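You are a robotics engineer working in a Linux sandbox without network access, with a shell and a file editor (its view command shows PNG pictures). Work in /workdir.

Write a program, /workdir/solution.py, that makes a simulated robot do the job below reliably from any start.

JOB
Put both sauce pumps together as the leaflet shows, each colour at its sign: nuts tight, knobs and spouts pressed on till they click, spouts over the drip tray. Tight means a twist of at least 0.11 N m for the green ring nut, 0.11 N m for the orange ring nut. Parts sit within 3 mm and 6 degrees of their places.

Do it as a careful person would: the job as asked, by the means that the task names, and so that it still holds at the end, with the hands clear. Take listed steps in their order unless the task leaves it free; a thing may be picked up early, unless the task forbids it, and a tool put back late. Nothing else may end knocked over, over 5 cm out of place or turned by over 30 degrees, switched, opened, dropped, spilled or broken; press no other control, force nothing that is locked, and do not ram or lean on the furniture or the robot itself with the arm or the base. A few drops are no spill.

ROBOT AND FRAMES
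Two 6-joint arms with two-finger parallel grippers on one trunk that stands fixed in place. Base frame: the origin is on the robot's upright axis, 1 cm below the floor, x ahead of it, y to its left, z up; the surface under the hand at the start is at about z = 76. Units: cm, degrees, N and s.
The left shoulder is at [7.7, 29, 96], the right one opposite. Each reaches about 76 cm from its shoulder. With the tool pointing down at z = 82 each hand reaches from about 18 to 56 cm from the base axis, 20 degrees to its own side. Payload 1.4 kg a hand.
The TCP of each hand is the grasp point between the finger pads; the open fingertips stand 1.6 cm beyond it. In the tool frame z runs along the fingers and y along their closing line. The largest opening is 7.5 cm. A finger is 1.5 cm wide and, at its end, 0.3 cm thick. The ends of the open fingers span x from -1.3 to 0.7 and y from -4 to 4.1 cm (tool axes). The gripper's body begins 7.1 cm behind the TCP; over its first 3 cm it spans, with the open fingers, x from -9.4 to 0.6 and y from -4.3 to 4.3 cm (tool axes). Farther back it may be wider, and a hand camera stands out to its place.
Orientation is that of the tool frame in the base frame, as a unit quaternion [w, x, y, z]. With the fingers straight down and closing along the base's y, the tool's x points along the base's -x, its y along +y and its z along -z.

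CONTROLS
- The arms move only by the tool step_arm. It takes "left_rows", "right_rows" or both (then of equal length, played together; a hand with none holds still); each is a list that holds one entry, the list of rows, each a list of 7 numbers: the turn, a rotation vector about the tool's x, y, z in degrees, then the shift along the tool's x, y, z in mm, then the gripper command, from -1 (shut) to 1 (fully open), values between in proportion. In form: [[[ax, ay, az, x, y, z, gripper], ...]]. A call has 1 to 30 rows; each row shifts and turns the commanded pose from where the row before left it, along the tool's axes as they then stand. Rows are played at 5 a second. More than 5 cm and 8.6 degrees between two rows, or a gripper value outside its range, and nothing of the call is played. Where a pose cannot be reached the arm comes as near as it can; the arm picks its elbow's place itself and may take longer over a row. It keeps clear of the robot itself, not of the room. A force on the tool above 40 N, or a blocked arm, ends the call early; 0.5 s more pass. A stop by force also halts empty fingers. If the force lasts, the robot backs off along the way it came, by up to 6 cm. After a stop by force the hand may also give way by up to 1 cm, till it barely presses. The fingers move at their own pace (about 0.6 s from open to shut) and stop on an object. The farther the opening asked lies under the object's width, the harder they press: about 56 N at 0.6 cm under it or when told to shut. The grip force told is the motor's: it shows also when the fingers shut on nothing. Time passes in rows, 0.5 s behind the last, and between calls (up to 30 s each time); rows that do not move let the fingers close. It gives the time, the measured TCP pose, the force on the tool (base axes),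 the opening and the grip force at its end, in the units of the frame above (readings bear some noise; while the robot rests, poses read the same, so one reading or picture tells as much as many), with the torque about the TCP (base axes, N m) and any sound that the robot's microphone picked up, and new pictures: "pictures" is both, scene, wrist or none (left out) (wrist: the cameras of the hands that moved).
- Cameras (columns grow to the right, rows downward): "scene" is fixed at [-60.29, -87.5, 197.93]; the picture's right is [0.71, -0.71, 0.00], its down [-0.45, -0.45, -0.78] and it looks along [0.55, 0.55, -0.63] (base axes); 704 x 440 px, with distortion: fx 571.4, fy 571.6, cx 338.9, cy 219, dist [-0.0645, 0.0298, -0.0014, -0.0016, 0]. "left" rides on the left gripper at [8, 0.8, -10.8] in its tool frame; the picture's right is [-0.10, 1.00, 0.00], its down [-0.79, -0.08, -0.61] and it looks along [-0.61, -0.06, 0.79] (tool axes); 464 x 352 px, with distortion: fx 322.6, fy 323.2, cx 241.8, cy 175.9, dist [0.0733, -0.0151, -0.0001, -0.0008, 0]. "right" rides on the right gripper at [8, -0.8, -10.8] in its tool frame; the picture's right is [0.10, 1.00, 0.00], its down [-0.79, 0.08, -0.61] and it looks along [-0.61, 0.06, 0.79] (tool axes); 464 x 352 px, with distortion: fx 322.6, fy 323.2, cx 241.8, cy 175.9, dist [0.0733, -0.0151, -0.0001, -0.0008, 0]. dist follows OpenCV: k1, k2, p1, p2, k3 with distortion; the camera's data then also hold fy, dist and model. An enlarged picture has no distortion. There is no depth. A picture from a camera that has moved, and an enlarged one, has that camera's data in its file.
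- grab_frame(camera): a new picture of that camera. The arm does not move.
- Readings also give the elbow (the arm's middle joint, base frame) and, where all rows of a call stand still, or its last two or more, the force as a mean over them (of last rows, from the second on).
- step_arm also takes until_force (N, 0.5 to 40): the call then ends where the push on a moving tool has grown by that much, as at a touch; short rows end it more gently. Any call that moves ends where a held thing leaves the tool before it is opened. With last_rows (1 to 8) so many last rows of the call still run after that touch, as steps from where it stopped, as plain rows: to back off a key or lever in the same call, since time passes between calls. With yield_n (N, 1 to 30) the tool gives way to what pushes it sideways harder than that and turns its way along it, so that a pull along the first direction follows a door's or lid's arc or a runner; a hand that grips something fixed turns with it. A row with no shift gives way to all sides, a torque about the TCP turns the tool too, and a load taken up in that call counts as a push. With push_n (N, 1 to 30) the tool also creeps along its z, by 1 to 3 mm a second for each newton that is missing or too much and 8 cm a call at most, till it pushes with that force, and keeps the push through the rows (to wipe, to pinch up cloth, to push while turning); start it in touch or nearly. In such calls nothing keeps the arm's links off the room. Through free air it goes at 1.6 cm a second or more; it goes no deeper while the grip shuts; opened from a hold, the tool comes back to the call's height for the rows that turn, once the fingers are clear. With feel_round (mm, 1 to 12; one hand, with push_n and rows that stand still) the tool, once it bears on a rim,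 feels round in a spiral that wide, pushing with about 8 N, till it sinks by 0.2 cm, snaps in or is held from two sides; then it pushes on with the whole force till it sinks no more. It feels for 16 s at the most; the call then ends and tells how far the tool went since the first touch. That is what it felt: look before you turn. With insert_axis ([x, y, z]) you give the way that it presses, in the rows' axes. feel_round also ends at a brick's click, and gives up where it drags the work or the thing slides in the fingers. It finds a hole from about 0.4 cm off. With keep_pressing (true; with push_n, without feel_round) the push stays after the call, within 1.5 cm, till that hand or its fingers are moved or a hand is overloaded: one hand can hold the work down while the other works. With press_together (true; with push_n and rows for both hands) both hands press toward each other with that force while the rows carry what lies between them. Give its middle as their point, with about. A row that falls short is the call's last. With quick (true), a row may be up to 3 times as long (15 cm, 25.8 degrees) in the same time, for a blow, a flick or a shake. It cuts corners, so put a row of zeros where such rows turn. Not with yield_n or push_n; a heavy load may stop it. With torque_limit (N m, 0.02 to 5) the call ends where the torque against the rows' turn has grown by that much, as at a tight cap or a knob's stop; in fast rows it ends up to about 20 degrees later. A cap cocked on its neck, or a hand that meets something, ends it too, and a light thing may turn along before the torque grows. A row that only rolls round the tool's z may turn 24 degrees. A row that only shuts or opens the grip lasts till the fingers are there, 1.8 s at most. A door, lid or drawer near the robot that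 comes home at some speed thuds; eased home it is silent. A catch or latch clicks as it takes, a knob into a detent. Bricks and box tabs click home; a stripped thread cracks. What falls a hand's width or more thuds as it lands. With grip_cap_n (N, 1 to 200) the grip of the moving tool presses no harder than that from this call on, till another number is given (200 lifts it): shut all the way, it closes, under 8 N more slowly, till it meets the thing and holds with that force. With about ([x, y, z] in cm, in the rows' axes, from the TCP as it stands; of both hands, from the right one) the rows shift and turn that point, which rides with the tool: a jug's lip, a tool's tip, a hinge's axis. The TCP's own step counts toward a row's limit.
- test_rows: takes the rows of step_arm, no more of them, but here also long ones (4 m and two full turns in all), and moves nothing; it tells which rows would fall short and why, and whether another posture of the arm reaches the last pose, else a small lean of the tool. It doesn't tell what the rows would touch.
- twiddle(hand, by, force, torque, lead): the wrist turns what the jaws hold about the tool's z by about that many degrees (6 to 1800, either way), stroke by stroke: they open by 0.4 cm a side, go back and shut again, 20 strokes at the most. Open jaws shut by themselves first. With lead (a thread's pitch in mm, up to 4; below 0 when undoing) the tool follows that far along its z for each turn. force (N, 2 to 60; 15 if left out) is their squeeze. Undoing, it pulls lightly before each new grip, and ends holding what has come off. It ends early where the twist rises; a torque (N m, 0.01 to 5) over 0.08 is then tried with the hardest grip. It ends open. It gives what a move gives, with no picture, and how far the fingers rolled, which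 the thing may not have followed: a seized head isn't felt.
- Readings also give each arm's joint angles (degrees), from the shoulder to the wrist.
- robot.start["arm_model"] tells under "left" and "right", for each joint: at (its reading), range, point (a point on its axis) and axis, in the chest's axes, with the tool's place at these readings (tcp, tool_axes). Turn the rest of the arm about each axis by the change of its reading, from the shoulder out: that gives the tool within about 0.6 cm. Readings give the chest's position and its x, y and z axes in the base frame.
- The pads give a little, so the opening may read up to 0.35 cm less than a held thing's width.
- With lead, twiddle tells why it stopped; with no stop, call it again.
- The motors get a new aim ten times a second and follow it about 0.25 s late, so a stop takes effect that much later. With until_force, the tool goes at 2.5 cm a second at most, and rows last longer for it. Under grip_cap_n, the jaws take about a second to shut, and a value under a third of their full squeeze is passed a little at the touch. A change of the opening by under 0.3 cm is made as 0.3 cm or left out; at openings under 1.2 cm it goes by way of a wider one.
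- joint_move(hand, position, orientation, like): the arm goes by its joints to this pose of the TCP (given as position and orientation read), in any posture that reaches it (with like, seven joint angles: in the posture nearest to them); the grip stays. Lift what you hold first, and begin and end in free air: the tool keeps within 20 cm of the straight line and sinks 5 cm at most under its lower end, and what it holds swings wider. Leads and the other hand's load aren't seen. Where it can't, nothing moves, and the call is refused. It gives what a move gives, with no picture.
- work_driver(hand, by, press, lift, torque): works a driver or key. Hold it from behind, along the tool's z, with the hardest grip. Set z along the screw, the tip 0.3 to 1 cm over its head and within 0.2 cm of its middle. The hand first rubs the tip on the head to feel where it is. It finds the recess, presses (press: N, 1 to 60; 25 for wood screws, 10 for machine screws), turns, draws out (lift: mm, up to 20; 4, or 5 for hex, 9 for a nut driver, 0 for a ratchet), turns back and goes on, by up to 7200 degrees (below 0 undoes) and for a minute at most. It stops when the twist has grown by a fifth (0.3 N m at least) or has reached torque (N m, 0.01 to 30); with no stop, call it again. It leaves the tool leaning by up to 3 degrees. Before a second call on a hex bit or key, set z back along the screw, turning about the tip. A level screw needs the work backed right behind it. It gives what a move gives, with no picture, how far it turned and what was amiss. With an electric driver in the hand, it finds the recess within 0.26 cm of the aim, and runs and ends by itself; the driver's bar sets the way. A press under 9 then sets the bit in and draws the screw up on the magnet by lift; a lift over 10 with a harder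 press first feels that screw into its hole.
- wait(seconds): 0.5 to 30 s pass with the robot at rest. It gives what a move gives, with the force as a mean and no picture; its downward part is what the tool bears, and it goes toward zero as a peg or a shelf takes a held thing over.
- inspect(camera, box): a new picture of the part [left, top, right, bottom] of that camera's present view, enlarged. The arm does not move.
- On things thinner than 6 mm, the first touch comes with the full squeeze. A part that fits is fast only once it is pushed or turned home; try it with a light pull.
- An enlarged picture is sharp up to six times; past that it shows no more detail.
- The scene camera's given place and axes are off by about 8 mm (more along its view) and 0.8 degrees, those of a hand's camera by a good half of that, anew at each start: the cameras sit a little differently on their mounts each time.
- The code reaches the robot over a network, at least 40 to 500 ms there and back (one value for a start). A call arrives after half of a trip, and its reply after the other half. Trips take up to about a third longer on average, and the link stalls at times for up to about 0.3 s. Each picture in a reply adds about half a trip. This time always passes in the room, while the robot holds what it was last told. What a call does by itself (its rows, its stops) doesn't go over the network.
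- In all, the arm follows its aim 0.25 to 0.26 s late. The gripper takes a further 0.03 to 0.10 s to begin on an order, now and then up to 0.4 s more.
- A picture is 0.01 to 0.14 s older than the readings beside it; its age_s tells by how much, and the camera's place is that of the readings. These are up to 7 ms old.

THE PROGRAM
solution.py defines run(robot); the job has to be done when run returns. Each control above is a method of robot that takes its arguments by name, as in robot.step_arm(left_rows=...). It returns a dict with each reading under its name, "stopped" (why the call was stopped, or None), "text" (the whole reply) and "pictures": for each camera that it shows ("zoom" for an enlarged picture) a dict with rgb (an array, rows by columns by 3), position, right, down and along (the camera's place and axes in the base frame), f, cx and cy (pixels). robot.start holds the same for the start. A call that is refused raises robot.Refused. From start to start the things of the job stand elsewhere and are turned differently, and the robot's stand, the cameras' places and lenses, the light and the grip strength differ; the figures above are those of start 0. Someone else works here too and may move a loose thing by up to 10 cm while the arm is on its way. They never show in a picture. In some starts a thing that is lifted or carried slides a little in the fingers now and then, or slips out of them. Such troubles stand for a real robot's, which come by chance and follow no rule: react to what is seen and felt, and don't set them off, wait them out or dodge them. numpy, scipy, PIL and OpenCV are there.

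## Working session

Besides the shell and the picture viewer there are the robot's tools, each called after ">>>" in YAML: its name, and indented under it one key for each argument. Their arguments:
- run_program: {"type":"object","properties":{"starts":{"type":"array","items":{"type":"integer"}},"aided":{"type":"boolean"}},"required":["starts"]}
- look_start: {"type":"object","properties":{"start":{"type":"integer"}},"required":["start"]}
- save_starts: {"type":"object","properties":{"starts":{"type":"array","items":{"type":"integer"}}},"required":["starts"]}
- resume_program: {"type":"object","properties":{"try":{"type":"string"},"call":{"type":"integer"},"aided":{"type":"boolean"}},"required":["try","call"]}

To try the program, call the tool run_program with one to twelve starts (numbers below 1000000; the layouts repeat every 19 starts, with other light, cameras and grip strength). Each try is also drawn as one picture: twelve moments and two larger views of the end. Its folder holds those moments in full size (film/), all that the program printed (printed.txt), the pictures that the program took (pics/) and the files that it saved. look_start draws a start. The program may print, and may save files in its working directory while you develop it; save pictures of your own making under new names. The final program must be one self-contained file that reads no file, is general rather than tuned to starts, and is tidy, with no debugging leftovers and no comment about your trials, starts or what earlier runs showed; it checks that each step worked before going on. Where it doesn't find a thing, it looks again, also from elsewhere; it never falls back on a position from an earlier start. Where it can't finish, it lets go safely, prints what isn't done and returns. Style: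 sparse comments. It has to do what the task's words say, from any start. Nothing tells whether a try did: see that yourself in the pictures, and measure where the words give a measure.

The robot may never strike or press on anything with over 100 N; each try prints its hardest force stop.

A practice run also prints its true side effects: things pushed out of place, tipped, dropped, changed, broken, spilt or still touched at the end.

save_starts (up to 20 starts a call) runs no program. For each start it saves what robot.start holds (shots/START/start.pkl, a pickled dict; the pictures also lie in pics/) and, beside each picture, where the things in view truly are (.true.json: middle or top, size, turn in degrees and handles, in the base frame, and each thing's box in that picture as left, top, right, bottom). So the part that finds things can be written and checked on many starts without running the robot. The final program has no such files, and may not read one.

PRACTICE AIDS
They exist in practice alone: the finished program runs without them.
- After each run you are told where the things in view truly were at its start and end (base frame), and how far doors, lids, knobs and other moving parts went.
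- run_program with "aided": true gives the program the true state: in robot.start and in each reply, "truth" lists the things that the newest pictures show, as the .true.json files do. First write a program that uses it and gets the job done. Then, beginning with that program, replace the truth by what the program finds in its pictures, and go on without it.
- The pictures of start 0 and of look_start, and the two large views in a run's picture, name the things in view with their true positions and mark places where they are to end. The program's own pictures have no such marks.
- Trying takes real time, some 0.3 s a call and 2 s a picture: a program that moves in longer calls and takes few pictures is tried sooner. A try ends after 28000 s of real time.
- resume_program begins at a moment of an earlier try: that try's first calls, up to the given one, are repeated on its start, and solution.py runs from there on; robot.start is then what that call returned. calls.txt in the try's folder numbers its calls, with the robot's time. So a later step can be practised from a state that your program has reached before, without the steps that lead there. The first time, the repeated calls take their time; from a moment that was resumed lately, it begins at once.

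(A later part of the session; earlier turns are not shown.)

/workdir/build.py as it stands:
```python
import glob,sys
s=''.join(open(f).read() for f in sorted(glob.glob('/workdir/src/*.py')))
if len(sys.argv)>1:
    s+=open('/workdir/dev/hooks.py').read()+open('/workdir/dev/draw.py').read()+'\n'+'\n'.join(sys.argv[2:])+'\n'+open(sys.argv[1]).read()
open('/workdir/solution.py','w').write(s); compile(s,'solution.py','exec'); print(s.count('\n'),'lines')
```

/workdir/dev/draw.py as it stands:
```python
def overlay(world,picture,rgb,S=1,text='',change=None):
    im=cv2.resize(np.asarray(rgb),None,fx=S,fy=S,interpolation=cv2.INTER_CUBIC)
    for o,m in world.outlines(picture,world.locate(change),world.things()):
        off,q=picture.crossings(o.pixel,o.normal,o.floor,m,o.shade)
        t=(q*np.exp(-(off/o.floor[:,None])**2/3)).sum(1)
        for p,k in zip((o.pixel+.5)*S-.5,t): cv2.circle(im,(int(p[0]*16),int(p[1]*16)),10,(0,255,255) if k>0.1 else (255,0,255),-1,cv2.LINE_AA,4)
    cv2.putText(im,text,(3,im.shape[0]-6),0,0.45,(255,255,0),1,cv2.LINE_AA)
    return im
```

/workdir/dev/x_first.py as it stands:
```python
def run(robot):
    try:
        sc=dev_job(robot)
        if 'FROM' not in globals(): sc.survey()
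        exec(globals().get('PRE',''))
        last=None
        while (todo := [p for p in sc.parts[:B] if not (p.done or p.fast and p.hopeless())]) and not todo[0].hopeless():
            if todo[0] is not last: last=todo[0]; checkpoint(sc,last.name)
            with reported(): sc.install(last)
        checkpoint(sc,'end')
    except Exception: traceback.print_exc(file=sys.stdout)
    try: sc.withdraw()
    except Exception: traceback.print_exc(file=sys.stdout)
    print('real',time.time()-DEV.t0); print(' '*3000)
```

>>> resume_program:
  try: "055_start12"
  call: 194

```text
start 12: the program ran to its end; ended at 805 s after 179 calls; force stops 0; side effects: none; picture: runs/056_start12/film.png
truly, at the start (base frame, cm): sauce station middle [53.0, 13.7, 76.8], turned -83.0 degrees; sauce jar middle [60.4, 32.4, 79.3], turned -83.0 degrees; green jar lid middle [59.1, 42.8, 76.4], turned -83.0 degrees; green pump barrel middle [48.7, 29.0, 79.9], turned -83.0 degrees; valve ball middle [39.3, 29.3, 75.8], turned 54.0 degrees; pump spring middle [39.1, 32.9, 77.0], turned -83.0 degrees; green piston middle [47.9, 35.7, 79.3], turned -83.0 degrees; portion collar middle [38.5, 38.4, 75.8], turned -83.0 degrees; sauce jar middle [64.4, -2.8, 79.3], turned -83.0 degrees; orange jar lid middle [65.7, -13.2, 76.4], turned -83.0 degrees; orange pump barrel middle [52.3, -2.2, 79.9], turned -83.0 degrees; valve ball middle [47.0, -3.2, 75.8], turned -4.0 degrees; pump spring middle [43.9, -8.2, 77.0], turned -83.0 degrees; orange piston middle [53.1, -9.0, 79.3], turned -83.0 degrees; portion collar middle [44.6, -13.7, 75.8], turned -83.0 degrees; green ring nut middle [37.8, 44.3, 75.9], turned -83.0 degrees
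truly, at the end (base frame, cm): sauce station middle [53.0, 13.7, 76.8], turned -83.0 degrees; sauce jar middle [55.8, 18.8, 79.6], turned -83.0 degrees; green jar lid middle [55.9, 18.7, 84.5], turned -83.0 degrees; green pump barrel middle [58.1, 19.0, 81.7], turned -174.0 degrees; valve ball middle [39.3, 29.3, 75.8], turned 54.0 degrees; pump spring middle [39.1, 32.9, 77.0], turned -83.0 degrees; green piston middle [47.9, 35.7, 79.3], turned -83.0 degrees; portion collar middle [38.5, 38.4, 75.8], turned -83.0 degrees; sauce jar middle [57.0, 9.4, 79.6], turned -83.0 degrees; orange jar lid middle [57.0, 9.3, 84.5], turned -83.0 degrees; orange pump barrel middle [52.3, -2.2, 79.9], turned -83.0 degrees; valve ball middle [47.0, -3.2, 75.8], turned -4.0 degrees; pump spring middle [43.9, -8.2, 77.0], turned -83.0 degrees; orange piston middle [53.1, -9.0, 79.3], turned -83.0 degrees; portion collar middle [44.6, -13.7, 75.8], turned -83.0 degrees; green ring nut middle [37.8, 44.3, 75.9], turned -83.0 degrees
```

```bash
cd /workdir && grep -v "   look\|likeliest\|travel\|settle\|bearings" runs/056*/printed.txt | cut -c1-150 | head -100
```

```text
== green barrel @call 194 t=382 real=305
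  to_seat[194] green barrel left cost 18 lean 30 pad [0.  0.  9.4] goal [57.98 18.93 76.87] yaw 6.2 tilt 0.1
  sees[197] green barrel True 0.81 [48.61 28.79 75.08] yaw 6.6 tilt 0.3
  sees[199] green barrel True 0.82 [48.6  28.8  75.07] yaw 6.6 tilt 0.3
  reach[200] left err [-0.01  0.09 -0.02] F [ 0.  -0.2  0.6]
  grip[201] left (0, 30.0) width 2.86 F [-0.8  0.   1.1] grip 30.7
  move[202] left err [-0.15  0.08 -0.23] F [-0.4 -0.2 -2.7] M [-0.04 -0.02  0.01]
Trouble: the green lid is no longer in its place.
== green lid @call 207 t=412 real=336
  finds[213] green lid False 0.00 0.19 [56.1  18.68 83.54] yaw 7.7 tilt 6.8
  finds[216] green lid False 0.00 0.22 [56.09 18.31 83.45] yaw 6.6 tilt 10.7
  finds[217] green lid True 0.54 0.54 [55.59 17.4  83.42] yaw 17.2 tilt 8.2
  finds[220] green lid False 0.00 0.20 [54.85 17.44 84.01] yaw 17.2 tilt 8.2
  move[222] left err [ 0.23 -0.06  0.06] F [ 0.7 -0.7  0. ] M [ 0.02 -0.05 -0.02]
  finds[224] green lid False 0.00 0.35 [54.84 17.46 84.  ] yaw 17.2 tilt 8.2
  finds[227] green lid False 0.00 0.68 [54.84 17.47 84.01] yaw 17.2 tilt 8.2
  finds[232] green lid True 0.57 0.57 [55.54 17.57 83.76] yaw 18.2 tilt 5.8
  finds[235] green lid True 0.48 0.66 [55.55 17.56 83.75] yaw 18.3 tilt 5.8
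  finds[238] green lid False 0.00 0.20 [55.75 18.1  83.1 ] yaw 8.5 tilt 14.3
  to_seat[238] green lid right cost 135 lean 65 pad [-2.4  0.   1.5] goal [55.76 18.7  83.09] yaw 6.5 tilt 0.0
  sees[241] green lid False 0.15 [55.55 17.56 83.75] yaw 18.3 tilt 5.8
  finds[248] green lid False 0.00 0.13 [55.32 17.97 83.9 ] yaw 10.0 tilt 11.8
  finds[249] green lid True 0.48 0.48 [55.93 18.81 83.09] yaw 6.1 tilt 0.2
  finds[252] green lid False 0.00 0.27 [55.93 18.83 83.09] yaw 6.2 tilt 0.2
  finds[255] green lid True 0.51 0.51 [55.93 18.81 83.08] yaw 6.1 tilt 0.2
   [256] test_rows: None ['every row is in reach']
  finds[259] green lid True 0.52 0.52 [55.97 18.82 83.08] yaw 6.2 tilt 0.2
  finds[262] green lid False 0.00 0.33 [55.97 18.82 83.08] yaw 6.2 tilt 0.2
  finds[265] green lid True 0.46 0.46 [55.92 18.81 83.1 ] yaw 6.1 tilt 0.1
  finds[268] green lid False 0.00 0.08 [55.55 17.87 83.58] yaw 22.0 tilt 5.9
  finds[269] green lid False 0.00 0.20 [55.66 18.88 82.94] yaw -170.5 tilt 9.7
  finds[272] green lid False 0.00 0.34 [55.05 17.7  83.65] yaw 7.4 tilt 23.0
  finds[273] green lid False 0.00 0.41 [56.02 19.04 82.87] yaw 7.4 tilt 1.8
  finds[278] green lid False 0.00 0.34 [55.9  17.79 83.37] yaw 4.1 tilt 6.3
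Trouble: the green lid was not where it had been.
  move[281] left err [-0.09 -0.05 -0.01] F [ 1.3 -0.1  0.7] M [ 0.02 -0.01 -0.02]
  move[282] right err [ 0.02 -0.01 -0.05] F [0.2 0.2 0.3] M [0.03 0.01 0.02]
  to_seat[282] green lid left cost 35 lean 35 pad [0.8 0.  1.5] goal [55.81 18.77 83.06] yaw 6.6 tilt 0.1
  sees[285] green lid True 0.64 [55.95 18.75 83.07] yaw 6.4 tilt 0.2
  sees[290] green lid True 0.64 [55.94 18.83 83.06] yaw 6.3 tilt 0.2
   Mz 0.19 -0.02
  reach[292] left err [ 0.59 -0.69  0.95] F [-0.4 -3.6  7.7]
Trouble: the left hand met something at the green lid.
  move[293] left err [-1.09  0.62 -1.81] F [ 0.2 -1.7 -2.3] M [-0.03  0.    0.02]
  move[294] right err [-0.09  0.1   0.18] F [ 0.9 -0.3 -0.1] M [-0.02  0.   -0.01]
  to_seat[294] green lid left cost 49 lean 15 pad [-4.   0.   2.6] goal [55.81 18.77 83.07] yaw 6.6 tilt 0.1
  sees[296] green lid True 0.73 [55.78 18.8  83.06] yaw 5.7 tilt 0.2
  sees[298] green lid True 0.84 [55.76 18.8  83.05] yaw 5.7 tilt 0.2
  reach[300] left err [ 0.04  0.16 -0.02] F [ 0.  -0.1  1. ]
  grip[301] left (0, 30.0) width 2.27 F [-1.1  1.1  1.1] grip 30.9
  move[302] left err [-0.16  0.15 -0.28] F [ 0.4 -0.3 -1.6] M [ 0.   -0.04  0.  ]
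  sight[307] green lid 0.74 off [ 0.18 -0.01  4.71] yaw 0.7 tilt 0.5 pad [-3.99  0.    2.33] lean 15.0
  sight[311] green lid 0.75 off [-0.06 -0.11  1.19] yaw 0.1 tilt 0.1 pad [-3.98  0.    2.32] lean 15.1
  sight[314] green lid 0.75 off [-0.07 -0.06  1.16] yaw -0.1 tilt 0.2 pad [-3.98  0.    2.32] lean 15.1
  move[315] left err [ 0.   -0.    0.24] F [-0.1 -0.6  2.9] M [-0.05  0.08  0.01]
  work_in[315] True rise 0.07 goal 0.22 miss 0.03
  move[316] left err [ 0.   -0.    0.31] F [ 0.5 -0.6  3.8] M [-0.05  0.13 -0.02]
  work_in[316] True rise 0.07 goal 0.15 miss 0.03
  grip[317] left (3.56,) width 3.57 F [0.9 0.5 0.1] grip 0.0
  move[318] left err [0.13 0.13 0.15] F [-0.1  0.4 -0.5] M [-0.02 -0.03 -0.02]
  check_seat[320] green lid [-0.08 -0.04  0.03] yaw -0.4 tilt 0.1
== green barrel @call 320 t=651 real=617
  move[321] left err [0.13 0.13 0.47] F [-1.1 -0.2 -0.2] M [-0.03 -0.01  0.01]
  move[322] right err [-0.07  0.01 -0.04] F [-1.4 -2.2 -0.3] M [-0.02 -0.01  0.01]
  finds[328] green barrel False 0.00 0.13 [25.84 41.49 91.72] yaw 15.4 tilt 10.2
  finds[331] green barrel False 0.00 0.34 [25.2  40.97 91.22] yaw 16.0 tilt 13.3
  finds[334] green barrel False 0.00 0.54 [24.7  40.78 92.06] yaw 18.7 tilt 27.0
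  finds[337] green barrel False 0.00 0.19 [25.47 40.49 92.06] yaw 15.7 tilt 15.1
  finds[342] green barrel True 0.72 0.72 [36.23 24.9  77.68] yaw 108.2 tilt 98.9
  finds[345] green barrel True 0.80 0.80 [36.13 24.89 77.77] yaw 106.3 tilt 98.8
  to_seat[345] green barrel left cost 33 lean 75 pad [0.  0.  9.3] goal [57.87 18.86 76.69] yaw 6.2 tilt 0.1
  sees[347] green barrel True 0.78 [36.16 24.85 77.78] yaw 109.3 tilt 98.6
  sees[349] green barrel True 0.77 [36.17 24.85 77.79] yaw 109.8 tilt 98.6
  reach[350] left err [ 0.07 -0.   -0.02] F [0.2 0.1 0.5]
  grip[351] left (0, 30.0) width 2.92 F [ 0.6 -0.5  0.4] grip 30.4
  move[352] left err [ 0.19  0.07 -0.45] F [ 0.  -0.1 -0.7] M [ 0.   -0.03  0.02]
  sight[358] green barrel 0.72 off [-0.62  0.73 10.33] yaw 1.2 tilt 1.2 pad [0.19 0.02 9.25] lean 74.6
  sight[362] green barrel 0.73 off [ 0.01 -0.06  8.34] yaw -0.2 tilt 0.1 pad [0.18 0.02 9.25] lean 74.6
  move[363] left err [0.06 0.07 0.06] F [ 0.4 -0.1 -0.2] M [ 0.03  0.01 -0.03]
  work_in[363] True rise 7.01 goal 7.35 miss 0.10
  move[364] left err [0.26 0.07 0.27] F [-0.6  0.6  2.1] M [ 0.04  0.11 -0.04]
  work_in[364] True rise 0.02 goal 0.15 miss 0.34
  grip[365] left (4.2,) width 4.22 F [-0.5 -1.2  0.6] grip 0.0
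  move[366] left err [ 0.33 -0.1   0.38] F [ 2.9 -0.8 -2.1] M [0.02 0.03 0.01]
  move[367] left err [ 0.13 -0.02  0.29] F [ 0.5 -0.3 -0.3] M [ 0.   -0.02 -0.01]
  check_seat[369] green barrel [0.02 0.   0.04] yaw 0.2 tilt 0.2
== end @call 369 t=793 real=789
  move[370] left err [ 0.13 -0.03  0.25] F [-0.5 -0.4 -0.1] M [-0.01 -0.01 -0.05]
  move[371] right err [0.05 0.15 0.32] F [-0.3 -0.4  0.5] M [-0.01  0.01 -0.05]
real 796.7154095172882
                                                                                                                                                      
```

```bash
cd /workdir && python3 build.py dev/x_first.py 'A,B=0,5' 'FROM="055s12",194' 'PRE="for p in sc.parts[:4]: p.attempts=1"'
```

```text
2314 lines
```

>>> resume_program:
  try: "055_start12"
  call: 194

```text
start 12: the program ran to its end; ended at 561 s after 88 calls; force stops 0; side effects: none; picture: runs/057_start12/film.png
truly, at the start (base frame, cm): sauce station middle [53.0, 13.7, 76.8], turned -83.0 degrees; sauce jar middle [60.4, 32.4, 79.3], turned -83.0 degrees; green jar lid middle [59.1, 42.8, 76.4], turned -83.0 degrees; green pump barrel middle [48.7, 29.0, 79.9], turned -83.0 degrees; valve ball middle [39.3, 29.3, 75.8], turned 54.0 degrees; pump spring middle [39.1, 32.9, 77.0], turned -83.0 degrees; green piston middle [47.9, 35.7, 79.3], turned -83.0 degrees; portion collar middle [38.5, 38.4, 75.8], turned -83.0 degrees; sauce jar middle [64.4, -2.8, 79.3], turned -83.0 degrees; orange jar lid middle [65.7, -13.2, 76.4], turned -83.0 degrees; orange pump barrel middle [52.3, -2.2, 79.9], turned -83.0 degrees; valve ball middle [47.0, -3.2, 75.8], turned -4.0 degrees; pump spring middle [43.9, -8.2, 77.0], turned -83.0 degrees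; orange piston middle [53.1, -9.0, 79.3], turned -83.0 degrees; portion collar middle [44.6, -13.7, 75.8], turned -83.0 degrees; green ring nut middle [37.8, 44.3, 75.9], turned -83.0 degrees
truly, at the end (base frame, cm): sauce station middle [53.0, 13.7, 76.8], turned -83.0 degrees; sauce jar middle [55.8, 18.9, 79.6], turned -83.0 degrees; green jar lid middle [55.9, 18.9, 84.5], turned -83.0 degrees; green pump barrel middle [58.1, 19.1, 81.7], turned -84.0 degrees; valve ball middle [39.3, 29.3, 75.8], turned 54.0 degrees; pump spring middle [39.1, 32.9, 77.0], turned -83.0 degrees; green piston middle [47.9, 35.7, 79.3], turned -83.0 degrees; portion collar middle [38.5, 38.4, 75.8], turned -83.0 degrees; sauce jar middle [57.0, 9.4, 79.6], turned -83.0 degrees; orange jar lid middle [57.0, 9.4, 84.5], turned -83.0 degrees; orange pump barrel middle [52.3, -2.2, 79.9], turned -83.0 degrees; valve ball middle [47.0, -3.2, 75.8], turned -4.0 degrees; pump spring middle [43.9, -8.2, 77.0], turned -83.0 degrees; orange piston middle [53.1, -9.0, 79.3], turned -83.0 degrees; portion collar middle [44.6, -13.7, 75.8], turned -83.0 degrees; green ring nut middle [37.8, 44.3, 75.9], turned -83.0 degrees
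```

```bash
cd /workdir && grep -v "   look\|likeliest\|travel\|settle\|bearings\|move" runs/057*/printed.txt | cut -c1-130 | head -70
```

```text
== green barrel @call 194 t=382 real=0
  to_seat[194] green barrel left cost 18 lean 30 pad [0.  0.  9.4] goal [57.98 18.93 76.87] yaw 6.2 tilt 0.1
  sees[197] green barrel True 0.81 [48.61 28.8  75.08] yaw 6.6 tilt 0.3
  sees[199] green barrel True 0.83 [48.59 28.81 75.07] yaw 6.6 tilt 0.3
  reach[200] left err [0.06 0.06 0.06] F [0.5 0.1 0.2]
  grip[201] left (0, 30.0) width 2.83 F [-0.2  0.4  1.4] grip 30.4
Trouble: the green lid is no longer in its place.
== green lid @call 207 t=411 real=35
  grip[218] left (4.2,) width 4.24 F [-0.2 -1.   0.7] grip 0.0
  finds[224] green lid True 0.81 0.81 [55.49 17.5  83.69] yaw 19.0 tilt 5.7
  finds[227] green lid True 0.86 0.86 [55.41 17.5  83.74] yaw 19.0 tilt 5.8
  to_seat[227] green lid left cost 30 lean 25 pad [-0.8  0.   1.5] goal [55.78 18.72 83.1 ] yaw 6.5 tilt 0.2
  sees[229] green lid True 0.88 [55.37 17.5  83.74] yaw 19.0 tilt 5.8
  sees[232] green lid True 0.87 [55.38 17.5  83.74] yaw 19.0 tilt 5.8
  reach[233] left err [ 0.   -0.02  0.23] F [0.  0.2 0.3]
  grip[234] left (0, 30.0) width 5.71 F [-2.2 -0.1  1.4] grip 31.2
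  sight[240] green lid 0.80 off [-0.    0.03  4.14] yaw -0.5 tilt 0.5 pad [-0.85  0.01  1.47] lean 25.2
  sight[244] green lid 0.81 off [-0.07 -0.03  1.3 ] yaw -0.1 tilt 0.3 pad [-0.85  0.01  1.47] lean 25.2
  bear[246] (1.8, 0, 0) d [ 0.03 -0.    0.2 ] F [ 0.3 -0.7  4. ] M [-0.14  0.15 -0.03]
  work_in[246] True rise 0.00 goal 0.22 miss 0.03
  work_in[247] True rise 0.03 goal 0.15 miss 0.05
  grip[248] left (7.0,) width 7.01 F [0.6 0.6 0.7] grip 0.0
  check_seat[251] green lid [ 0.01 -0.05  0.03] yaw -0.5 tilt 0.1
== green barrel @call 251 t=497 real=133
  to_seat[253] green barrel left cost 18 lean 30 pad [0.  0.  9.4] goal [58.   19.05 76.77] yaw 6.2 tilt 0.1
  sees[257] green barrel True 0.80 [48.64 28.98 75.  ] yaw 6.9 tilt 0.2
  sees[259] green barrel True 0.82 [48.61 28.99 75.  ] yaw 6.9 tilt 0.3
  reach[260] left err [-0.    0.15 -0.02] F [-0.3  0.   1.3]
  grip[261] left (0, 30.0) width 2.86 F [-0.7 -0.8  2.1] grip 31.2
  sight[267] green barrel 0.78 off [-0.06 -0.29 10.69] yaw -1.8 tilt 0.6 pad [0.04 0.   9.31] lean 30.2
  sight[271] green barrel 0.78 off [0.08 0.04 8.24] yaw 0.2 tilt 0.3 pad [0.04 0.   9.32] lean 30.1
  bear[273] (1.8, 0, 0) d [-0.34 -0.04 -0.08] F [ 1.9 -0.8 -0.6] M [-0.01  0.02  0.  ]
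  work_in[273] True rise 6.89 goal 7.35 miss 0.34
  work_in[274] True rise 0.06 goal 0.15 miss 0.22
  grip[275] left (4.2,) width 4.24 F [0.4 0.  0.2] grip 0.0
  check_seat[278] green barrel [0.03 0.03 0.01] yaw -0.2 tilt 0.2
== end @call 278 t=549 real=198
real 205.20787072181702
                                                                                                                                  
```

```bash
cd /workdir && grep -B2 -h "step_arm: stopped.*held thing" runs/0[2345]*/printed.txt | grep -v "Mz\|^--" | cut -c1-110 | awk '/stopped/{print p2 " | " p1 " | " substr($0,1,40)} {p2=substr(p1,1,50); p1=substr($0,1,60)}' | grep -v "(0, 21)" | tail -20; (timeout 500 python3 dev/dry.py 35.5,2.5,-4 55.3,-2,-5 53,13.7,7 52,-12,-7 2>&1 | tail -30 | cut -c1-200)
```

```text
  grip[259] right (0, 30.0) width 2.85 F [-0.4 -0. |   move[260] right err [-0.02 -0.1  -0.4 ] F [ 0.  -1.1 -0.2] |    [261] step_arm: stopped in row 1 (rig
  grip[360] right (0, 55) width 1.05 F [-0.1  0.7  |   move[361] right err [-0.1  -0.05 -0.35] F [ 0.3 -0.2 -0.9] |    [362] step_arm: stopped in row 10 (ri
  grip[384] right (0, 55) width 1.09 F [ 0.5 -0.5  |   move[385] right err [ 0.07  0.05 -0.38] F [-0.7  0.3 -1.1] |    [386] step_arm: stopped in row 10 (ri
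  reach[198] left err [0.06 0.1  0.14] F [-0.2  0. |   grip[199] left (0, 30.0) width 2.85 F [ 0.3 -0.8  0.7] gri |    [200] step_arm: stopped in row 6 (lef
  grip[199] left (0, 30.0) width 2.85 F [ 0.3 -0.8 |    [200] step_arm: stopped in row 6 (left hand): the held th |    [508] step_arm: stopped in row 2 (lef
  reach[213] left err [-0.02  0.05  0.15] F [-0.5  |   grip[214] left (0, 30.0) width 2.85 F [ 0.3 -0.6  1.5] gri |    [215] step_arm: stopped in row 6 (lef
  grip[301] left (0, 15) width 2.17 F [0.  0.7 0.8 |    T barrel [47.1, 7.8, 82.8] y-84 t0 | spring [46.9, 7.9, 8 |    [303] step_arm: stopped in row 14 (le
  run[347] right n 20 err [ 0.19 -0.36 -0.46  0.26 |   bear[347] (1.8, 0.35, 0.0) d [0.08 0.22 0.6 ] F [-1.9 -1.4 |    [348] step_arm: stopped in row 6 (rig
  reach[128] left err [-0.1  -0.04 -0.09] F [-1.1  |   grip[129] left (0, 30.0) width 5.73 F [-0.3 -0.7  0.7] gri |    [130] step_arm: stopped in row 6 (lef
  grip[129] left (0, 30.0) width 5.73 F [-0.3 -0.7 |    [130] step_arm: stopped in row 6 (left hand): the held th |    [613] step_arm: stopped in row 1 (lef
   [130] step_arm: stopped in row 6 (left hand): t |    [613] step_arm: stopped in row 1 (left hand): the held th |    [641] step_arm: stopped in row 2 (lef
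Traceback (most recent call last):
  File "/workdir/dev/dry.py", line 40, in <module>
    for a in sys.argv[1:]: t=time.time(); dry(*eval(a))
                                          ~~~^^^^^^^^^^
  File "/workdir/dev/dry.py", line 33, in dry
    try: sc.attempt(p,0)
         ~~~~~~~~~~^^^^^
  File "/workdir/src/j_job.py", line 381, in attempt
    self.insert(part)
    ~~~~~~~~~~~^^^^^^
  File "/workdir/src/j_job.py", line 221, in insert
    self.sight(part)
    ~~~~~~~~~~^^^^^^
  File "/workdir/src/j_job.py", line 178, in sight
    self.check_earlier(fit)
    ~~~~~~~~~~~~~~~~~~^^^^^
  File "/workdir/src/j_job.py", line 185, in check_earlier
    if part.kind.name in ("jar", "lid") and fit.doubts(part) and part.doubts < 2:
                                            ^^^^^^^^^^
AttributeError: 'FF' object has no attribute 'doubts'
```

```bash
cd /workdir && ls && wc -l src/*.py && cat dev/dry.py
```

```text
build.py
dev
e.py
ed.py
lg.sh
mont.py
pics
runs
see.py
shots
sm.sh
solution.py
src
src_026
src_027
src_029
src_037
src_044
src_055
start0
tro.sh
   249 src/a_geometry.py
   204 src/b_shapes.py
    66 src/c_kin.py
    95 src/d_vision.py
   351 src/e_world.py
   254 src/f_arm.py
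   171 src/g_parts.py
   233 src/h_scene.py
   120 src/i_plan.py
   444 src/j_job.py
  2187 total
# dry run: perfect vision and tracking, checks planning on made-up layouts
exec(open('/workdir/dev/replay.py').read())
class FF:
    outlines=[]
    def missing(s): return set()
    def score(s,t): return 1
    def proof(s,t): return 0 if t.rests_on(CUR.station) and t.kind.fixing=='sinks' else 1
World.fit=Scene.fit=lambda *a,**k:FF(); World.accept=lambda *a:None; Arm.picture=lambda *a,**k:None
Part.gripped=lambda s:True; Job.press=lambda s,p:setattr(p,'fast',True) or True
LOG=[]
def screw(s,nut):
    s.park(nut.arm.partner); a=s.stroke(nut); nut.T=nut.home
    if np.ptp(a)<70: LOG.append(f'{nut.name[0]}stroke{np.ptp(a)}')
Job.screw=screw
_take=Job.take
def take(s,part,plan):
    if plan.cost>85 or plan.arm is not part.pump.arm: LOG.append(f'{short(part)}:{plan.arm.hand[0]}{180-tilt_of(plan.grasp):.0f}/{plan.cost:.0f}')
    _take(s,part,plan)
Job.take=take
_so=Planner.to_stopover
def so(s):
    t=time.time(); r=_so(s); LOG.append(f'RELAY {short(s.part)} {time.time()-t:.0f}s'); return r
Planner.to_stopover=so
def dry(x,y,yaw,moves={}):
    global CUR
    sc=CUR=Job(Fake(0)); LOG.clear()
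    sc.station.parent.T=shift(x,y,-0.2)@turn(Z,yaw); sc.station.lost=False
    for p in sc.pumps: p.tray.lost=False
    for p in sc.parts: p.lost=False
    for a in sc.arms: FRICTION[:]=0; FRICTION_PER_CM[:]=0; a.move(tool_pose((27,a.side*27,104),0,12))
    for i,T in moves.items(): sc.parts[i].T=sc.parts[i].T@T
    for p in sc.parts:
        try: sc.attempt(p,0)
        except Trouble as e:
            LOG.append(f'FAIL {p.name}: {e}'); p.put(p.base(),p.home,play())
            for a in sc.arms: a.opening=5; a.move(tool_pose((27,a.side*32,104),0,12))
        p.done=True
    sc.withdraw(); print((x,y,yaw),*LOG,flush=True)
if __name__=='__main__':
    for a in sys.argv[1:]: t=time.time(); dry(*eval(a))
```

```bash
cd /workdir && cat src/j_job.py
```

```text
# ---------------------------------------------------------------- the job

IN_GRIP = np.r_[0.06, 0.03, 0.06, np.radians([0.7, 1.0, 1.0])]
SLID = np.r_[0.4, 0.05, 0.4, np.radians([2, 6, 3.5])]
PITCH, TIGHT = 0.3, 0.295


@contextlib.contextmanager
def reported():
    try:
        yield
    except Exception as trouble:
        print(f"Trouble: {trouble}.")


class Job(Scene):
    def confirm(self, part):
        """Looks closely at a part that is about to be taken, and at its neighbours."""
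        if part.hidden(part.arm.goal()):
            self.look(part.arm)
            return
        part.loosen(play(0.05, 0, 0, 0.5), pose(R=part.pose()[:3, :3].T))
        fit = self.sees(part.arm, part, 3.5)
        gone = [other for other in self.parts if other in fit.missing() and not (other.done or other.faint)] if fit else [part]
        if gone:
            self.recall(gone[0])
            raise Trouble(f"the {gone[0].name} was not where it had been")

    def recall(self, part):
        """Finds a part anew; if it has not moved, it is merely hard to see from close by."""
        arm, tray, before, part.lost = part.pump.arm, part.pump.tray, part.pose(), True
        self.park(arm.partner)
        arm.opening = FULL_OPENING
        self.face(arm, apply(tray.pose(), (0, 0, 2)), distance=36)
        if self.unmoved(arm, tray) or part.parent is not tray:
            part.faint = self.seek(part) and norm(between(before, part.pose())) < 0.6
        else:
            part.lost = False
        return not part.lost

    def seize(self, part, plan):
        arm, grasp = plan.arm, plan.grasp
        part.arm, part.width, part.spare = arm, plan.width, plan.spare
        hover = part.points()[:, 2].max() - (part.pose() @ grasp @ PAD)[2, 3] + 1.8
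        self.park(arm.partner)
        arm.opening = min(part.width + 2 * part.spare, FULL_OPENING)
        part.vain_grasps.append(part.pose() @ grasp)
        for swing in (0, 40, -40) if part.hidden(raised(part.pose() @ grasp, hover + 1.5)) else ():
            self.face(arm, part.points().mean(0), swing, 10, 20)
            self.confirm(part)
            if not part.hidden(arm.goal()):
                break
        arm.travel(raised(part.pose() @ grasp, hover + 1.5))
        self.confirm(part)
        arm.opening = min(part.width + part.spare, FULL_OPENING)
        arm.settle(raised(part.pose() @ grasp, hover), part.spare / 8)
        self.confirm(part)
        self.clasp(part, grasp)
        part.vain_grasps.pop()

    def clasp(self, part, grasp):
        arm = part.arm
        if arm.reach(part.pose() @ grasp, 0.13 if isinstance(part.shape, Sphere) else 0.25) > 0.6:
            raise Trouble(f"the {arm.hand} hand met something at the {part.name}")
        arm.grip(0, part.kind.squeeze)
        part.faint = False
        if not part.gripped():
            part.higher += 0.12 if arm.width > part.width else -0.12
            raise Trouble(f"the {arm.hand} hand missed the {part.name}")
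        part.origin, held = part.pose(), inv(arm.tool.pose()) @ part.pose()
        held = shift(y=-(held @ grasp @ PAD)[1, 3]) @ held
        part.put(arm.tool, held, IN_GRIP * (1 + 2 * lies(part.origin)), inv(held) @ PAD)

    def take(self, part, plan):
        arm, height = plan.arm, max(3.5, part.depth() + 1 - part.rise()) if part.miss() < 1.5 else 3.5
        self.seize(part, plan)
        part.pump.tray.loosen(play(0.06, 0, 0, 0.2))
        if part.kind.wiggle and not lies(part.origin):
            self.twist_out(part)
        else:
            arm.move(raised(arm.goal(), height), 0.6)
        self.check_grip(part)

    def twist_out(self, part):
        """Turning to and fro keeps a stem from jamming in its holder and lifting that too."""
        arm, T, foot = part.arm, part.arm.tool.pose(), pose(part.pose()[:3, 3])
        holder = self.station if part.miss() < 1.5 else part.pump.tray
        at_rest = self.fit(arm.picture()).score(holder)
        angles = part.kind.wiggle * np.tile([0.5, 1, 0.5, 0, -0.5, -1, -0.5, 0], 12)
        for _ in range(3):
            arm.follow([raised(foot, 0.05 * i) @ turn(Z, angle) @ inv(foot) @ T for i, angle in enumerate(angles)], free=False)
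            if self.fit(arm.picture()).score(holder) > at_rest / 2 - 0.05:
                return
            arm.move(raised(T, 0.5), 0.4, free=False)
        part.lose(part.origin)
        raise Trouble(f"the {part.name} does not come out of its holder")

    def check_grip(self, part):
        if not part.gripped():
            raise Trouble(f"the {part.name} is not in the {part.arm.hand} hand")

    def fetch(self, part):
        """Where no grasp serves, the part or one that crowds it is first put somewhere else."""
        for _ in range(3):
            if plan := Planner(self, part).to_seat(part.pose()):
                part.spin = yaw_of(inv(part.seat()) @ plan.goal)
                self.take(part, plan)
                return
            gaps = {other: self.world.gap(part.points(), [other]) for other in self.parts if other.known() and not other.done}
            if not any(self.relocate(other) for other in sorted(gaps, key=lambda other: (other is not part, gaps[other])) if gaps[other] < 3):
                break
        raise Trouble(f"no way to take the {part.name}")

    def relocate(self, part):
        if plan := Planner(self, part).to_stopover():
            self.take(part, plan)
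            self.put_down(part, plan.goal)
        return plan

    def put_down(self, part, T):
        arm = part.arm
        arm.travel(raised(T, 4) @ inv(part.T))
        self.world.accept(self.fit_held(part, [arm.picture()]))
        arm.settle(raised(T, 3) @ inv(part.T), 0.1, part.T[:3, 3])
        arm.move(raised(T, -0.3) @ inv(part.T), 0.3, free=False)
        self.check_grip(part)
        part.set_down(T)
        self.leave(part, part.points()[:, 2].max())

    def leave(self, part, top):
        arm = part.arm
        arm.grip(max(part.width + 0.75 * part.spare, arm.opening))
        if tilt_of(arm.goal()) < 112:
            arm.move(arm.goal() @ shift(z=-2.5), 0.5)
        poses = [raised(arm.goal(), height) for height in np.linspace(top + 3 - (arm.goal() @ PAD)[2, 3], 0, 12)]
        arm.move(max(poses, key=lambda T: min(arm.margin(T), -2)), 0.6)

    def carrying(self, part, height):
        """The tool's pose that holds a part at some height on the way to its seat."""
        return part.on_way(height) @ inv(part.T)

    def handy(self, part):
        """Whether a part, as it now sits in the fingers, can still be lifted over its mouth."""
        return part.held() and part.arm.margin(self.carrying(part, part.depth() + 1)) > -1

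    def bring(self, part, swing):
        """Carries a part to over its place, if it can be done at a height that clears all of the station."""
        arm = part.arm
        for _ in range(3):
            self.park(arm.partner)
            cloud, seat = arm.obstacles(), part.seat()[2, 3]
            top = max(apply(t.pose(), t.shape.cloud)[:, 2].max() for t in self.world.things() if t.rests_on(self.station))
            poses = [self.carrying(part, z - seat) for z in np.linspace(top + 1.5, part.mouth()[2] + 1.2, 6)]
            arm.travel(next((T for T in poses if arm.margin(T) > 4 and arm.room(T, cloud) > 1), poses[-1]))
            self.check_grip(part)
            self.stand_by(arm.partner, part.mouth(), swing)
            if self.unmoved(arm.partner, self.station):
                return
        raise Trouble("the station does not stay in its place")

    def fit_held(self, part, pictures):
        """Allows for the part having sunk, swung or spun between the fingers."""
        slides = [PAD @ turn(Y, angle) @ inv(PAD) @ part.T @ shift(z=-sunk) for sunk in (0, 0.6) for angle in (0, -8, 8, -16, 16, -26, 26)]
        spins = [part.T @ turn(Z, angle) for angle in (-12, 12, -28, 28) if part.kind.period]
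        return self.likeliest(part, slides + spins + [part.T @ shift(z=-1.2)], SLID, pictures, inv(part.T) @ PAD)

    def sight(self, part):
        """Both hands look closely at a part and the mouth that it is to enter."""
        self.check_grip(part)
        points = np.vstack([part.points(), part.mouth() + ring(2, -1.5, 4)])
        fit = self.fit_held(part, [arm.picture(points[points[:, 2] > part.mouth()[2] - 4]) for arm in self.arms])
        if fit.score(self.station) < 0.35:
            raise Trouble(f"the place of the {part.name} is not in sight")
        if fit.proof(part) < 0.22 and not isinstance(part.shape, Sphere):
            raise Trouble(f"the {part.name} is not to be seen in the hand")
        self.check_earlier(fit)
        self.world.accept(fit)
        return fit

    def check_earlier(self, fit):
        """A jar or lid with nothing on it yet may have been shifted since it was put in."""
        for part in {part.pump: part for part in self.parts if part.done}.values():
            if part.kind.name in ("jar", "lid") and fit.doubts(part) and part.doubts < 2:
                part.done, part.doubts = False, part.doubts + 1
                part.lose(part.pose())
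                raise Trouble(f"the {part.name} is no longer in its place")

    def jostled(self, pump):
        self.station.loosen(play(0.08, 0, 0, 0.4))
        for part in self.parts:
            if part.pump is pump and part.done:
                part.rattle()

    def work_in(self, part, goal):
        """Lowers a part, then presses lightly and rubs ever more widely, till it has sunk to a height over its seat."""
        part.arm.move(self.carrying(part, goal - 0.4), 0.3, free=False)
        for radius in (0, 0.2, 0.35, 0.5):
            if part.rise() < goal:
                break
            T = self.carrying(part, part.rise() - 0.6)
            part.arm.bear(T, (T @ part.T)[:3, 3], 1.8, radius, 6 * radius * bool(part.kind.period))
        return part.rise() < goal

    def lower(self, part):
        """Where the hand cannot follow it all the way in, a loose part slides the last bit by itself."""
        arm, kind, cloud = part.arm, part.kind, part.arm.obstacles()
        inside, last = part.depth() - kind.recess - 0.5, kind.release + 0.15
        while kind.fixing in ("rests", "sinks") and last < (inside + kind.release) / 2:
            T = self.carrying(part, last)
            if arm.margin(T) > -4 and arm.room(T, cloud, load=False) > 0:
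                break
            last += 0.2
        entered = all(self.work_in(part, goal) for goal in (inside, last) if goal >= last)
        return entered and (kind.fixing != "clicks" or lies(part.origin) or self.press(part))

    def insert(self, part):
        arm, accuracy = part.arm, part.kind.accuracy
        self.jostled(part.pump)
        self.sight(part)
        for _ in range(3):
            for _ in range(3):
                arm.settle(self.carrying(part, part.depth() + 0.5), accuracy, part.T[:3, 3])
                self.sight(part)
                if part.miss() < 1.3 * accuracy and part.skew() < 2:
                    break
            if self.lower(part):
                return
            part.loosen(IN_GRIP, inv(part.T) @ PAD)
            self.jostled(part.pump)
            self.sight(part)
            arm.move(self.carrying(part, part.depth() + 1), 0.5, free=False)
        raise Trouble(f"the {part.name} does not go in")

    def press(self, part):
        """Pushes a part down ever harder, till it clicks, and eases off."""
        arm, T = part.arm, self.carrying(part, 0)
        foot, clicks = (T @ part.T)[:3, 3], arm.clicks
        for force in range(6, 50, 2):
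            arm.bear(T, foot, force)
            part.fast = arm.clicks > clicks
            if part.fast or norm(arm.force) > 34:
                break
        arm.run([arm.tool.joints(T)] * 8, False, np.outer(np.linspace(1, 0, 8), arm.strain(T, foot, force)))
        return part.fast

    def stroke(self, nut):
        """The angles, in the order of tightening, through which the hand can swing round the nut."""
        arm = nut.arm
        cloud = arm.obstacles(nut.pump.parts.values())
        elbow = min(arm.tool.joints(nut.hand(0, 2))[2], STRETCHED) - np.radians(13)

        def free(angle):
            poses = [nut.hand(angle, rise) for rise in (0, 2)]
            reachable = all(arm.margin(T) > 4 and arm.tool.joints(T)[2] > elbow for T in poses)
            return reachable and all(arm.apart(T) > 20 and arm.room(T, cloud, 5.4) > 0.6 for T in poses)

        runs = [list(run) for good, run in itertools.groupby(range(120, -121, -8), free) if good]
        angles = max(runs, key=len, default=[])
        if len(angles) < 4:
            raise Trouble(f"no room to turn the {nut.name}")
        spare = max(0, len(angles) - 20) // 2
        return np.array(angles[spare:len(angles) - spare])

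    def swing(self, nut, angle, to_angle):
        nut.arm.grip(nut.width + 1.5)
        angles = np.linspace(angle, to_angle, abs(to_angle - angle) // 8 + 2)
        nut.arm.follow([nut.hand(a, nut.rise() + 1.3) for a in [*angles, to_angle, to_angle]], free=False)

    def regrip(self, nut, angle, to_angle):
        arm, rise = nut.arm, nut.rise()
        self.swing(nut, angle, to_angle)
        self.jostled(nut.pump)
        nut.put(nut.base(), nut.home @ shift(z=rise), play(0.04, 0.02, 0.5, 1))
        self.look(arm, apply(nut.seat(), ring(3, 0, 6)))
        lowest = apply(nut.grasp, finger_rims([0]))[:, 2].min()
        arm.reach(nut.hand(to_angle, nut.rise() + 0.6 - lowest), 0.3)
        arm.grip(0, 21 if nut.turned < 1500 else 26)
        self.check_grip(nut)

    def twist(self, nut, angles):
        """Turns the gripped nut through the angles, or till it resists; gives the angle reached and whether it did."""
        arm, rise = nut.arm, nut.rise()
        height = (inv(nut.seat()) @ arm.tool.pose() @ inv(nut.grasp))[2, 3]
        for some in np.array_split(angles[1:], len(angles) // 2 if rise < 0.2 else 1):
            sunk = PITCH * (angles[0] - some) / 360
            path = [nut.hand(a, height - 0.1 - down) for a, down in zip(some, sunk)]
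            arm.run([arm.tool.joints(T) for T in path], False, [arm.strain(T, nut.seat()[:3, 3], 2.5) for T in path])
            resists = arm.torque[2] > TIGHT
            if resists:
                break
        arm.move(nut.hand(some[-1] + 2 * resists, height - sunk[-1]), free=False)
        nut.T, nut.turned = nut.home @ shift(z=max(rise - 0.95 * sunk[-1], 0)), nut.turned + angles[0] - some[-1]
        return some[-1], resists

    def screw(self, nut):
        """Turns the nut down stroke by stroke, till it resists and does so again from a new grip.

        The grip is light enough to slip before the thread is strained."""
        arm, angle = nut.arm, 0
        self.park(arm.partner)
        angles = self.stroke(nut)
        if arm.opening:
            arm.opening = nut.width + 2
            arm.travel(nut.hand(0, nut.depth() + 1.5))
            self.look(arm)
            arm.move(nut.hand(0, nut.rise() + 1.3), 0.5)
        for _ in range(1800 // np.ptp(angles) + 2):
            self.regrip(nut, angle, angles[0])
            # near the thread's end, it also counts as resisting when the fingers slide off
            resisted_before, nut.resisted = nut.resisted, nut.rise() < 0.2
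            angle, nut.resisted = self.twist(nut, angles)
            if resisted_before and nut.resisted and angles[0] - angle <= 48:
                self.swing(nut, angle, 0)
                self.leave(nut, nut.mouth()[2])
                return
        raise Trouble(f"the {nut.name} does not get tight")

    def sticks_out(self, part):
        pictures, doubt = [arm.picture(part.mouth() + ring(2, 1, 6), 2.5) for arm in self.arms], play(0.1, 0.25, 4, 1)
        caught = [part.home @ shift(z=part.depth() - inside) for inside in (1.4, 0.8, 0.2, 2.2)]
        part.put(part.base(), caught[0], doubt)
        part.lost, part.spin = False, 0
        fit = self.likeliest(part, caught[1:], doubt, pictures)
        part.faint = fit.proof(part) > SEEN
        if part.faint:
            self.world.accept(fit)
        else:
            part.put(part.base(), part.home, play(*part.kind.loose))
        return part.faint

    def check_sunk(self, part):
        """What has caught in the barrel's neck is taken again, set upright and rubbed in."""
        for tries_left in (3, 2, 1, 0):
            if not self.sticks_out(part):
                return
            if not tries_left:
                raise Trouble(f"the {part.name} has not sunk into its barrel")
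            self.clasp(part, pose((part.kind.grips[0].z - 0.15) * Z, part.grasp[:3, :3]) @ inv(PAD))
            self.work_in(part, min(part.kind.release, part.rise() - 0.4) + 0.15)
            self.jostled(part.pump)
            part.settle_in()
            self.leave(part, part.mouth()[2])

    def check_seat(self, part):
        """Looks whether a part sits in its place, or has stuck on the way in."""
        kind = part.kind
        stuck = [part.home @ shift(z=rise) for rise in np.arange(0, part.depth() + 0.3, 0.35)]
        stuck += [part.T @ turn(Z, angle) for angle in (0, -12, 12, -28, 28) if kind.period]
        for swing in (0, 30, -30, None):
            points = part.points()
            pictures = [arm.picture(points[points[:, 2] > points[:, 2].max() - 5], 2.5) for arm in self.arms]
            fit = self.likeliest(part, stuck, play(0.3, 0.2, 4, 5), pictures)
            if fit.proof(part) > GLIMPSED:
                break
            if swing is None:
                part.lost = not part.fast
                raise Trouble(f"the {part.name} is not to be seen in its place")
            self.park(part.arm.partner)
            self.face(part.arm, part.mouth(), swing, 20, 26)
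        self.world.accept(fit)
        offset = inv(part.home) @ part.T
        askew = tilt_of(offset) > 4 + 2 * kind.loose[2] or kind.period and abs(yaw_of(offset)) > 4.5
        if abs(offset[2, 3]) > 0.2 + 2.5 * kind.loose[1] or askew or kind.fixing == "clicks" and not part.fast:
            raise Trouble(f"the {part.name} is not properly in its place")

    def attempt(self, part, swing):
        sinks = part.kind.fixing == "sinks"
        if part.lost and not self.recall(part):
            if not (sinks and part.miss() < 0.8):
                raise Trouble(f"the {part.name} was not found")
            # it was lost right at the barrel's mouth and is nowhere outside
            self.face(part.arm, part.mouth(), 0, 15, 20, 1)
            if not self.sticks_out(part):
                return
        if not part.fast:
            if not part.held():
                self.fetch(part)
            self.bring(part, swing)
            self.insert(part)
            self.check_grip(part)
        if part.held():
            self.jostled(part.pump)
            part.settle_in()
        if part.kind.fixing == "screws":
            self.screw(part)
        if not part.arm.opening:
            self.leave(part, max(part.mouth()[2], part.points()[:, 2].max()))
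        part.loosen(play(z=0.12))
        (self.check_sunk if sinks else self.check_seat)(part)

    def recover(self, keep=None):
        """Takes stock after a mishap, lifts the hands clear and puts back what they are not to keep."""
        for part in filter(Part.held, self.parts):
            if part.fast:
                part.settle_in()
            elif not part.gripped():
                part.lose(part.pose())
        for arm in self.arms:
            if not arm.opening and not any(part.parent is arm.tool for part in self.parts):
                arm.grip(max(arm.width, 1.2) + 1.2)
            arm.rise_clear()
        for part in filter(Part.held, self.parts):
            if part is not keep:
                self.park(part.arm.partner)
                self.put_down(part, part.origin)

    def install(self, part):
        """After several failures, the grasp or the find itself is doubted."""
        number, part.attempts = part.attempts, part.attempts + 1
        doubtful = number == 6 and part.parent is self.world.table and part.miss() > 1.5
        if number:
            self.recover(part if self.handy(part) and number != 6 else None)
        if doubtful:
            self.seek(part, but=[part.pose()])
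        self.attempt(part, (0, 0, -20, 15, -35, 0)[number % 6])
        part.done = True

    def assemble(self):
        for _ in range(3):
            with reported():
                self.survey()
                break
        else:
            return
        while (todo := [part for part in self.parts if not (part.done or part.fast and part.hopeless())]) and not todo[0].hopeless():
            with reported():
                self.install(todo[0])

    def withdraw(self):
        with reported():
            self.recover()
        for arm in 2 * sorted(self.arms, key=lambda arm: -abs(arm.goal()[1, 3] - self.station.pose()[1, 3])):
            with reported():
                self.park(arm)


def run(robot):
    job = Job(robot)
    job.assemble()
    job.withdraw()
    missing = [part.name for part in job.parts if not part.done]
    print(f"Not done: {', '.join(missing)}." if missing else "Both pumps are put together.")
```

```bash
cd /workdir && sed -i 's/^    def missing(s): return set()/    def missing(s): return set()\n    def doubts(s,t): return False/' dev/dry.py && python3 build.py dev/x_first.py 'A,B=0,20' && time python3 dev/dry.py 35.5,2.5,-4 55.3,-2,-5 53,13.7,7 52,-12,-7
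```

```text
2312 lines
(35.5, 2.5, -4) RELAY onut 4s onut:l45/212
(55.3, -2, -5)
(53, 13.7, 7) onut:l45/76 ocoll:l40/71 oknob:l40/76
(52, -12, -7) gstroke64
real	2m1.481s
user	2m1.486s
sys	0m0.116s
```

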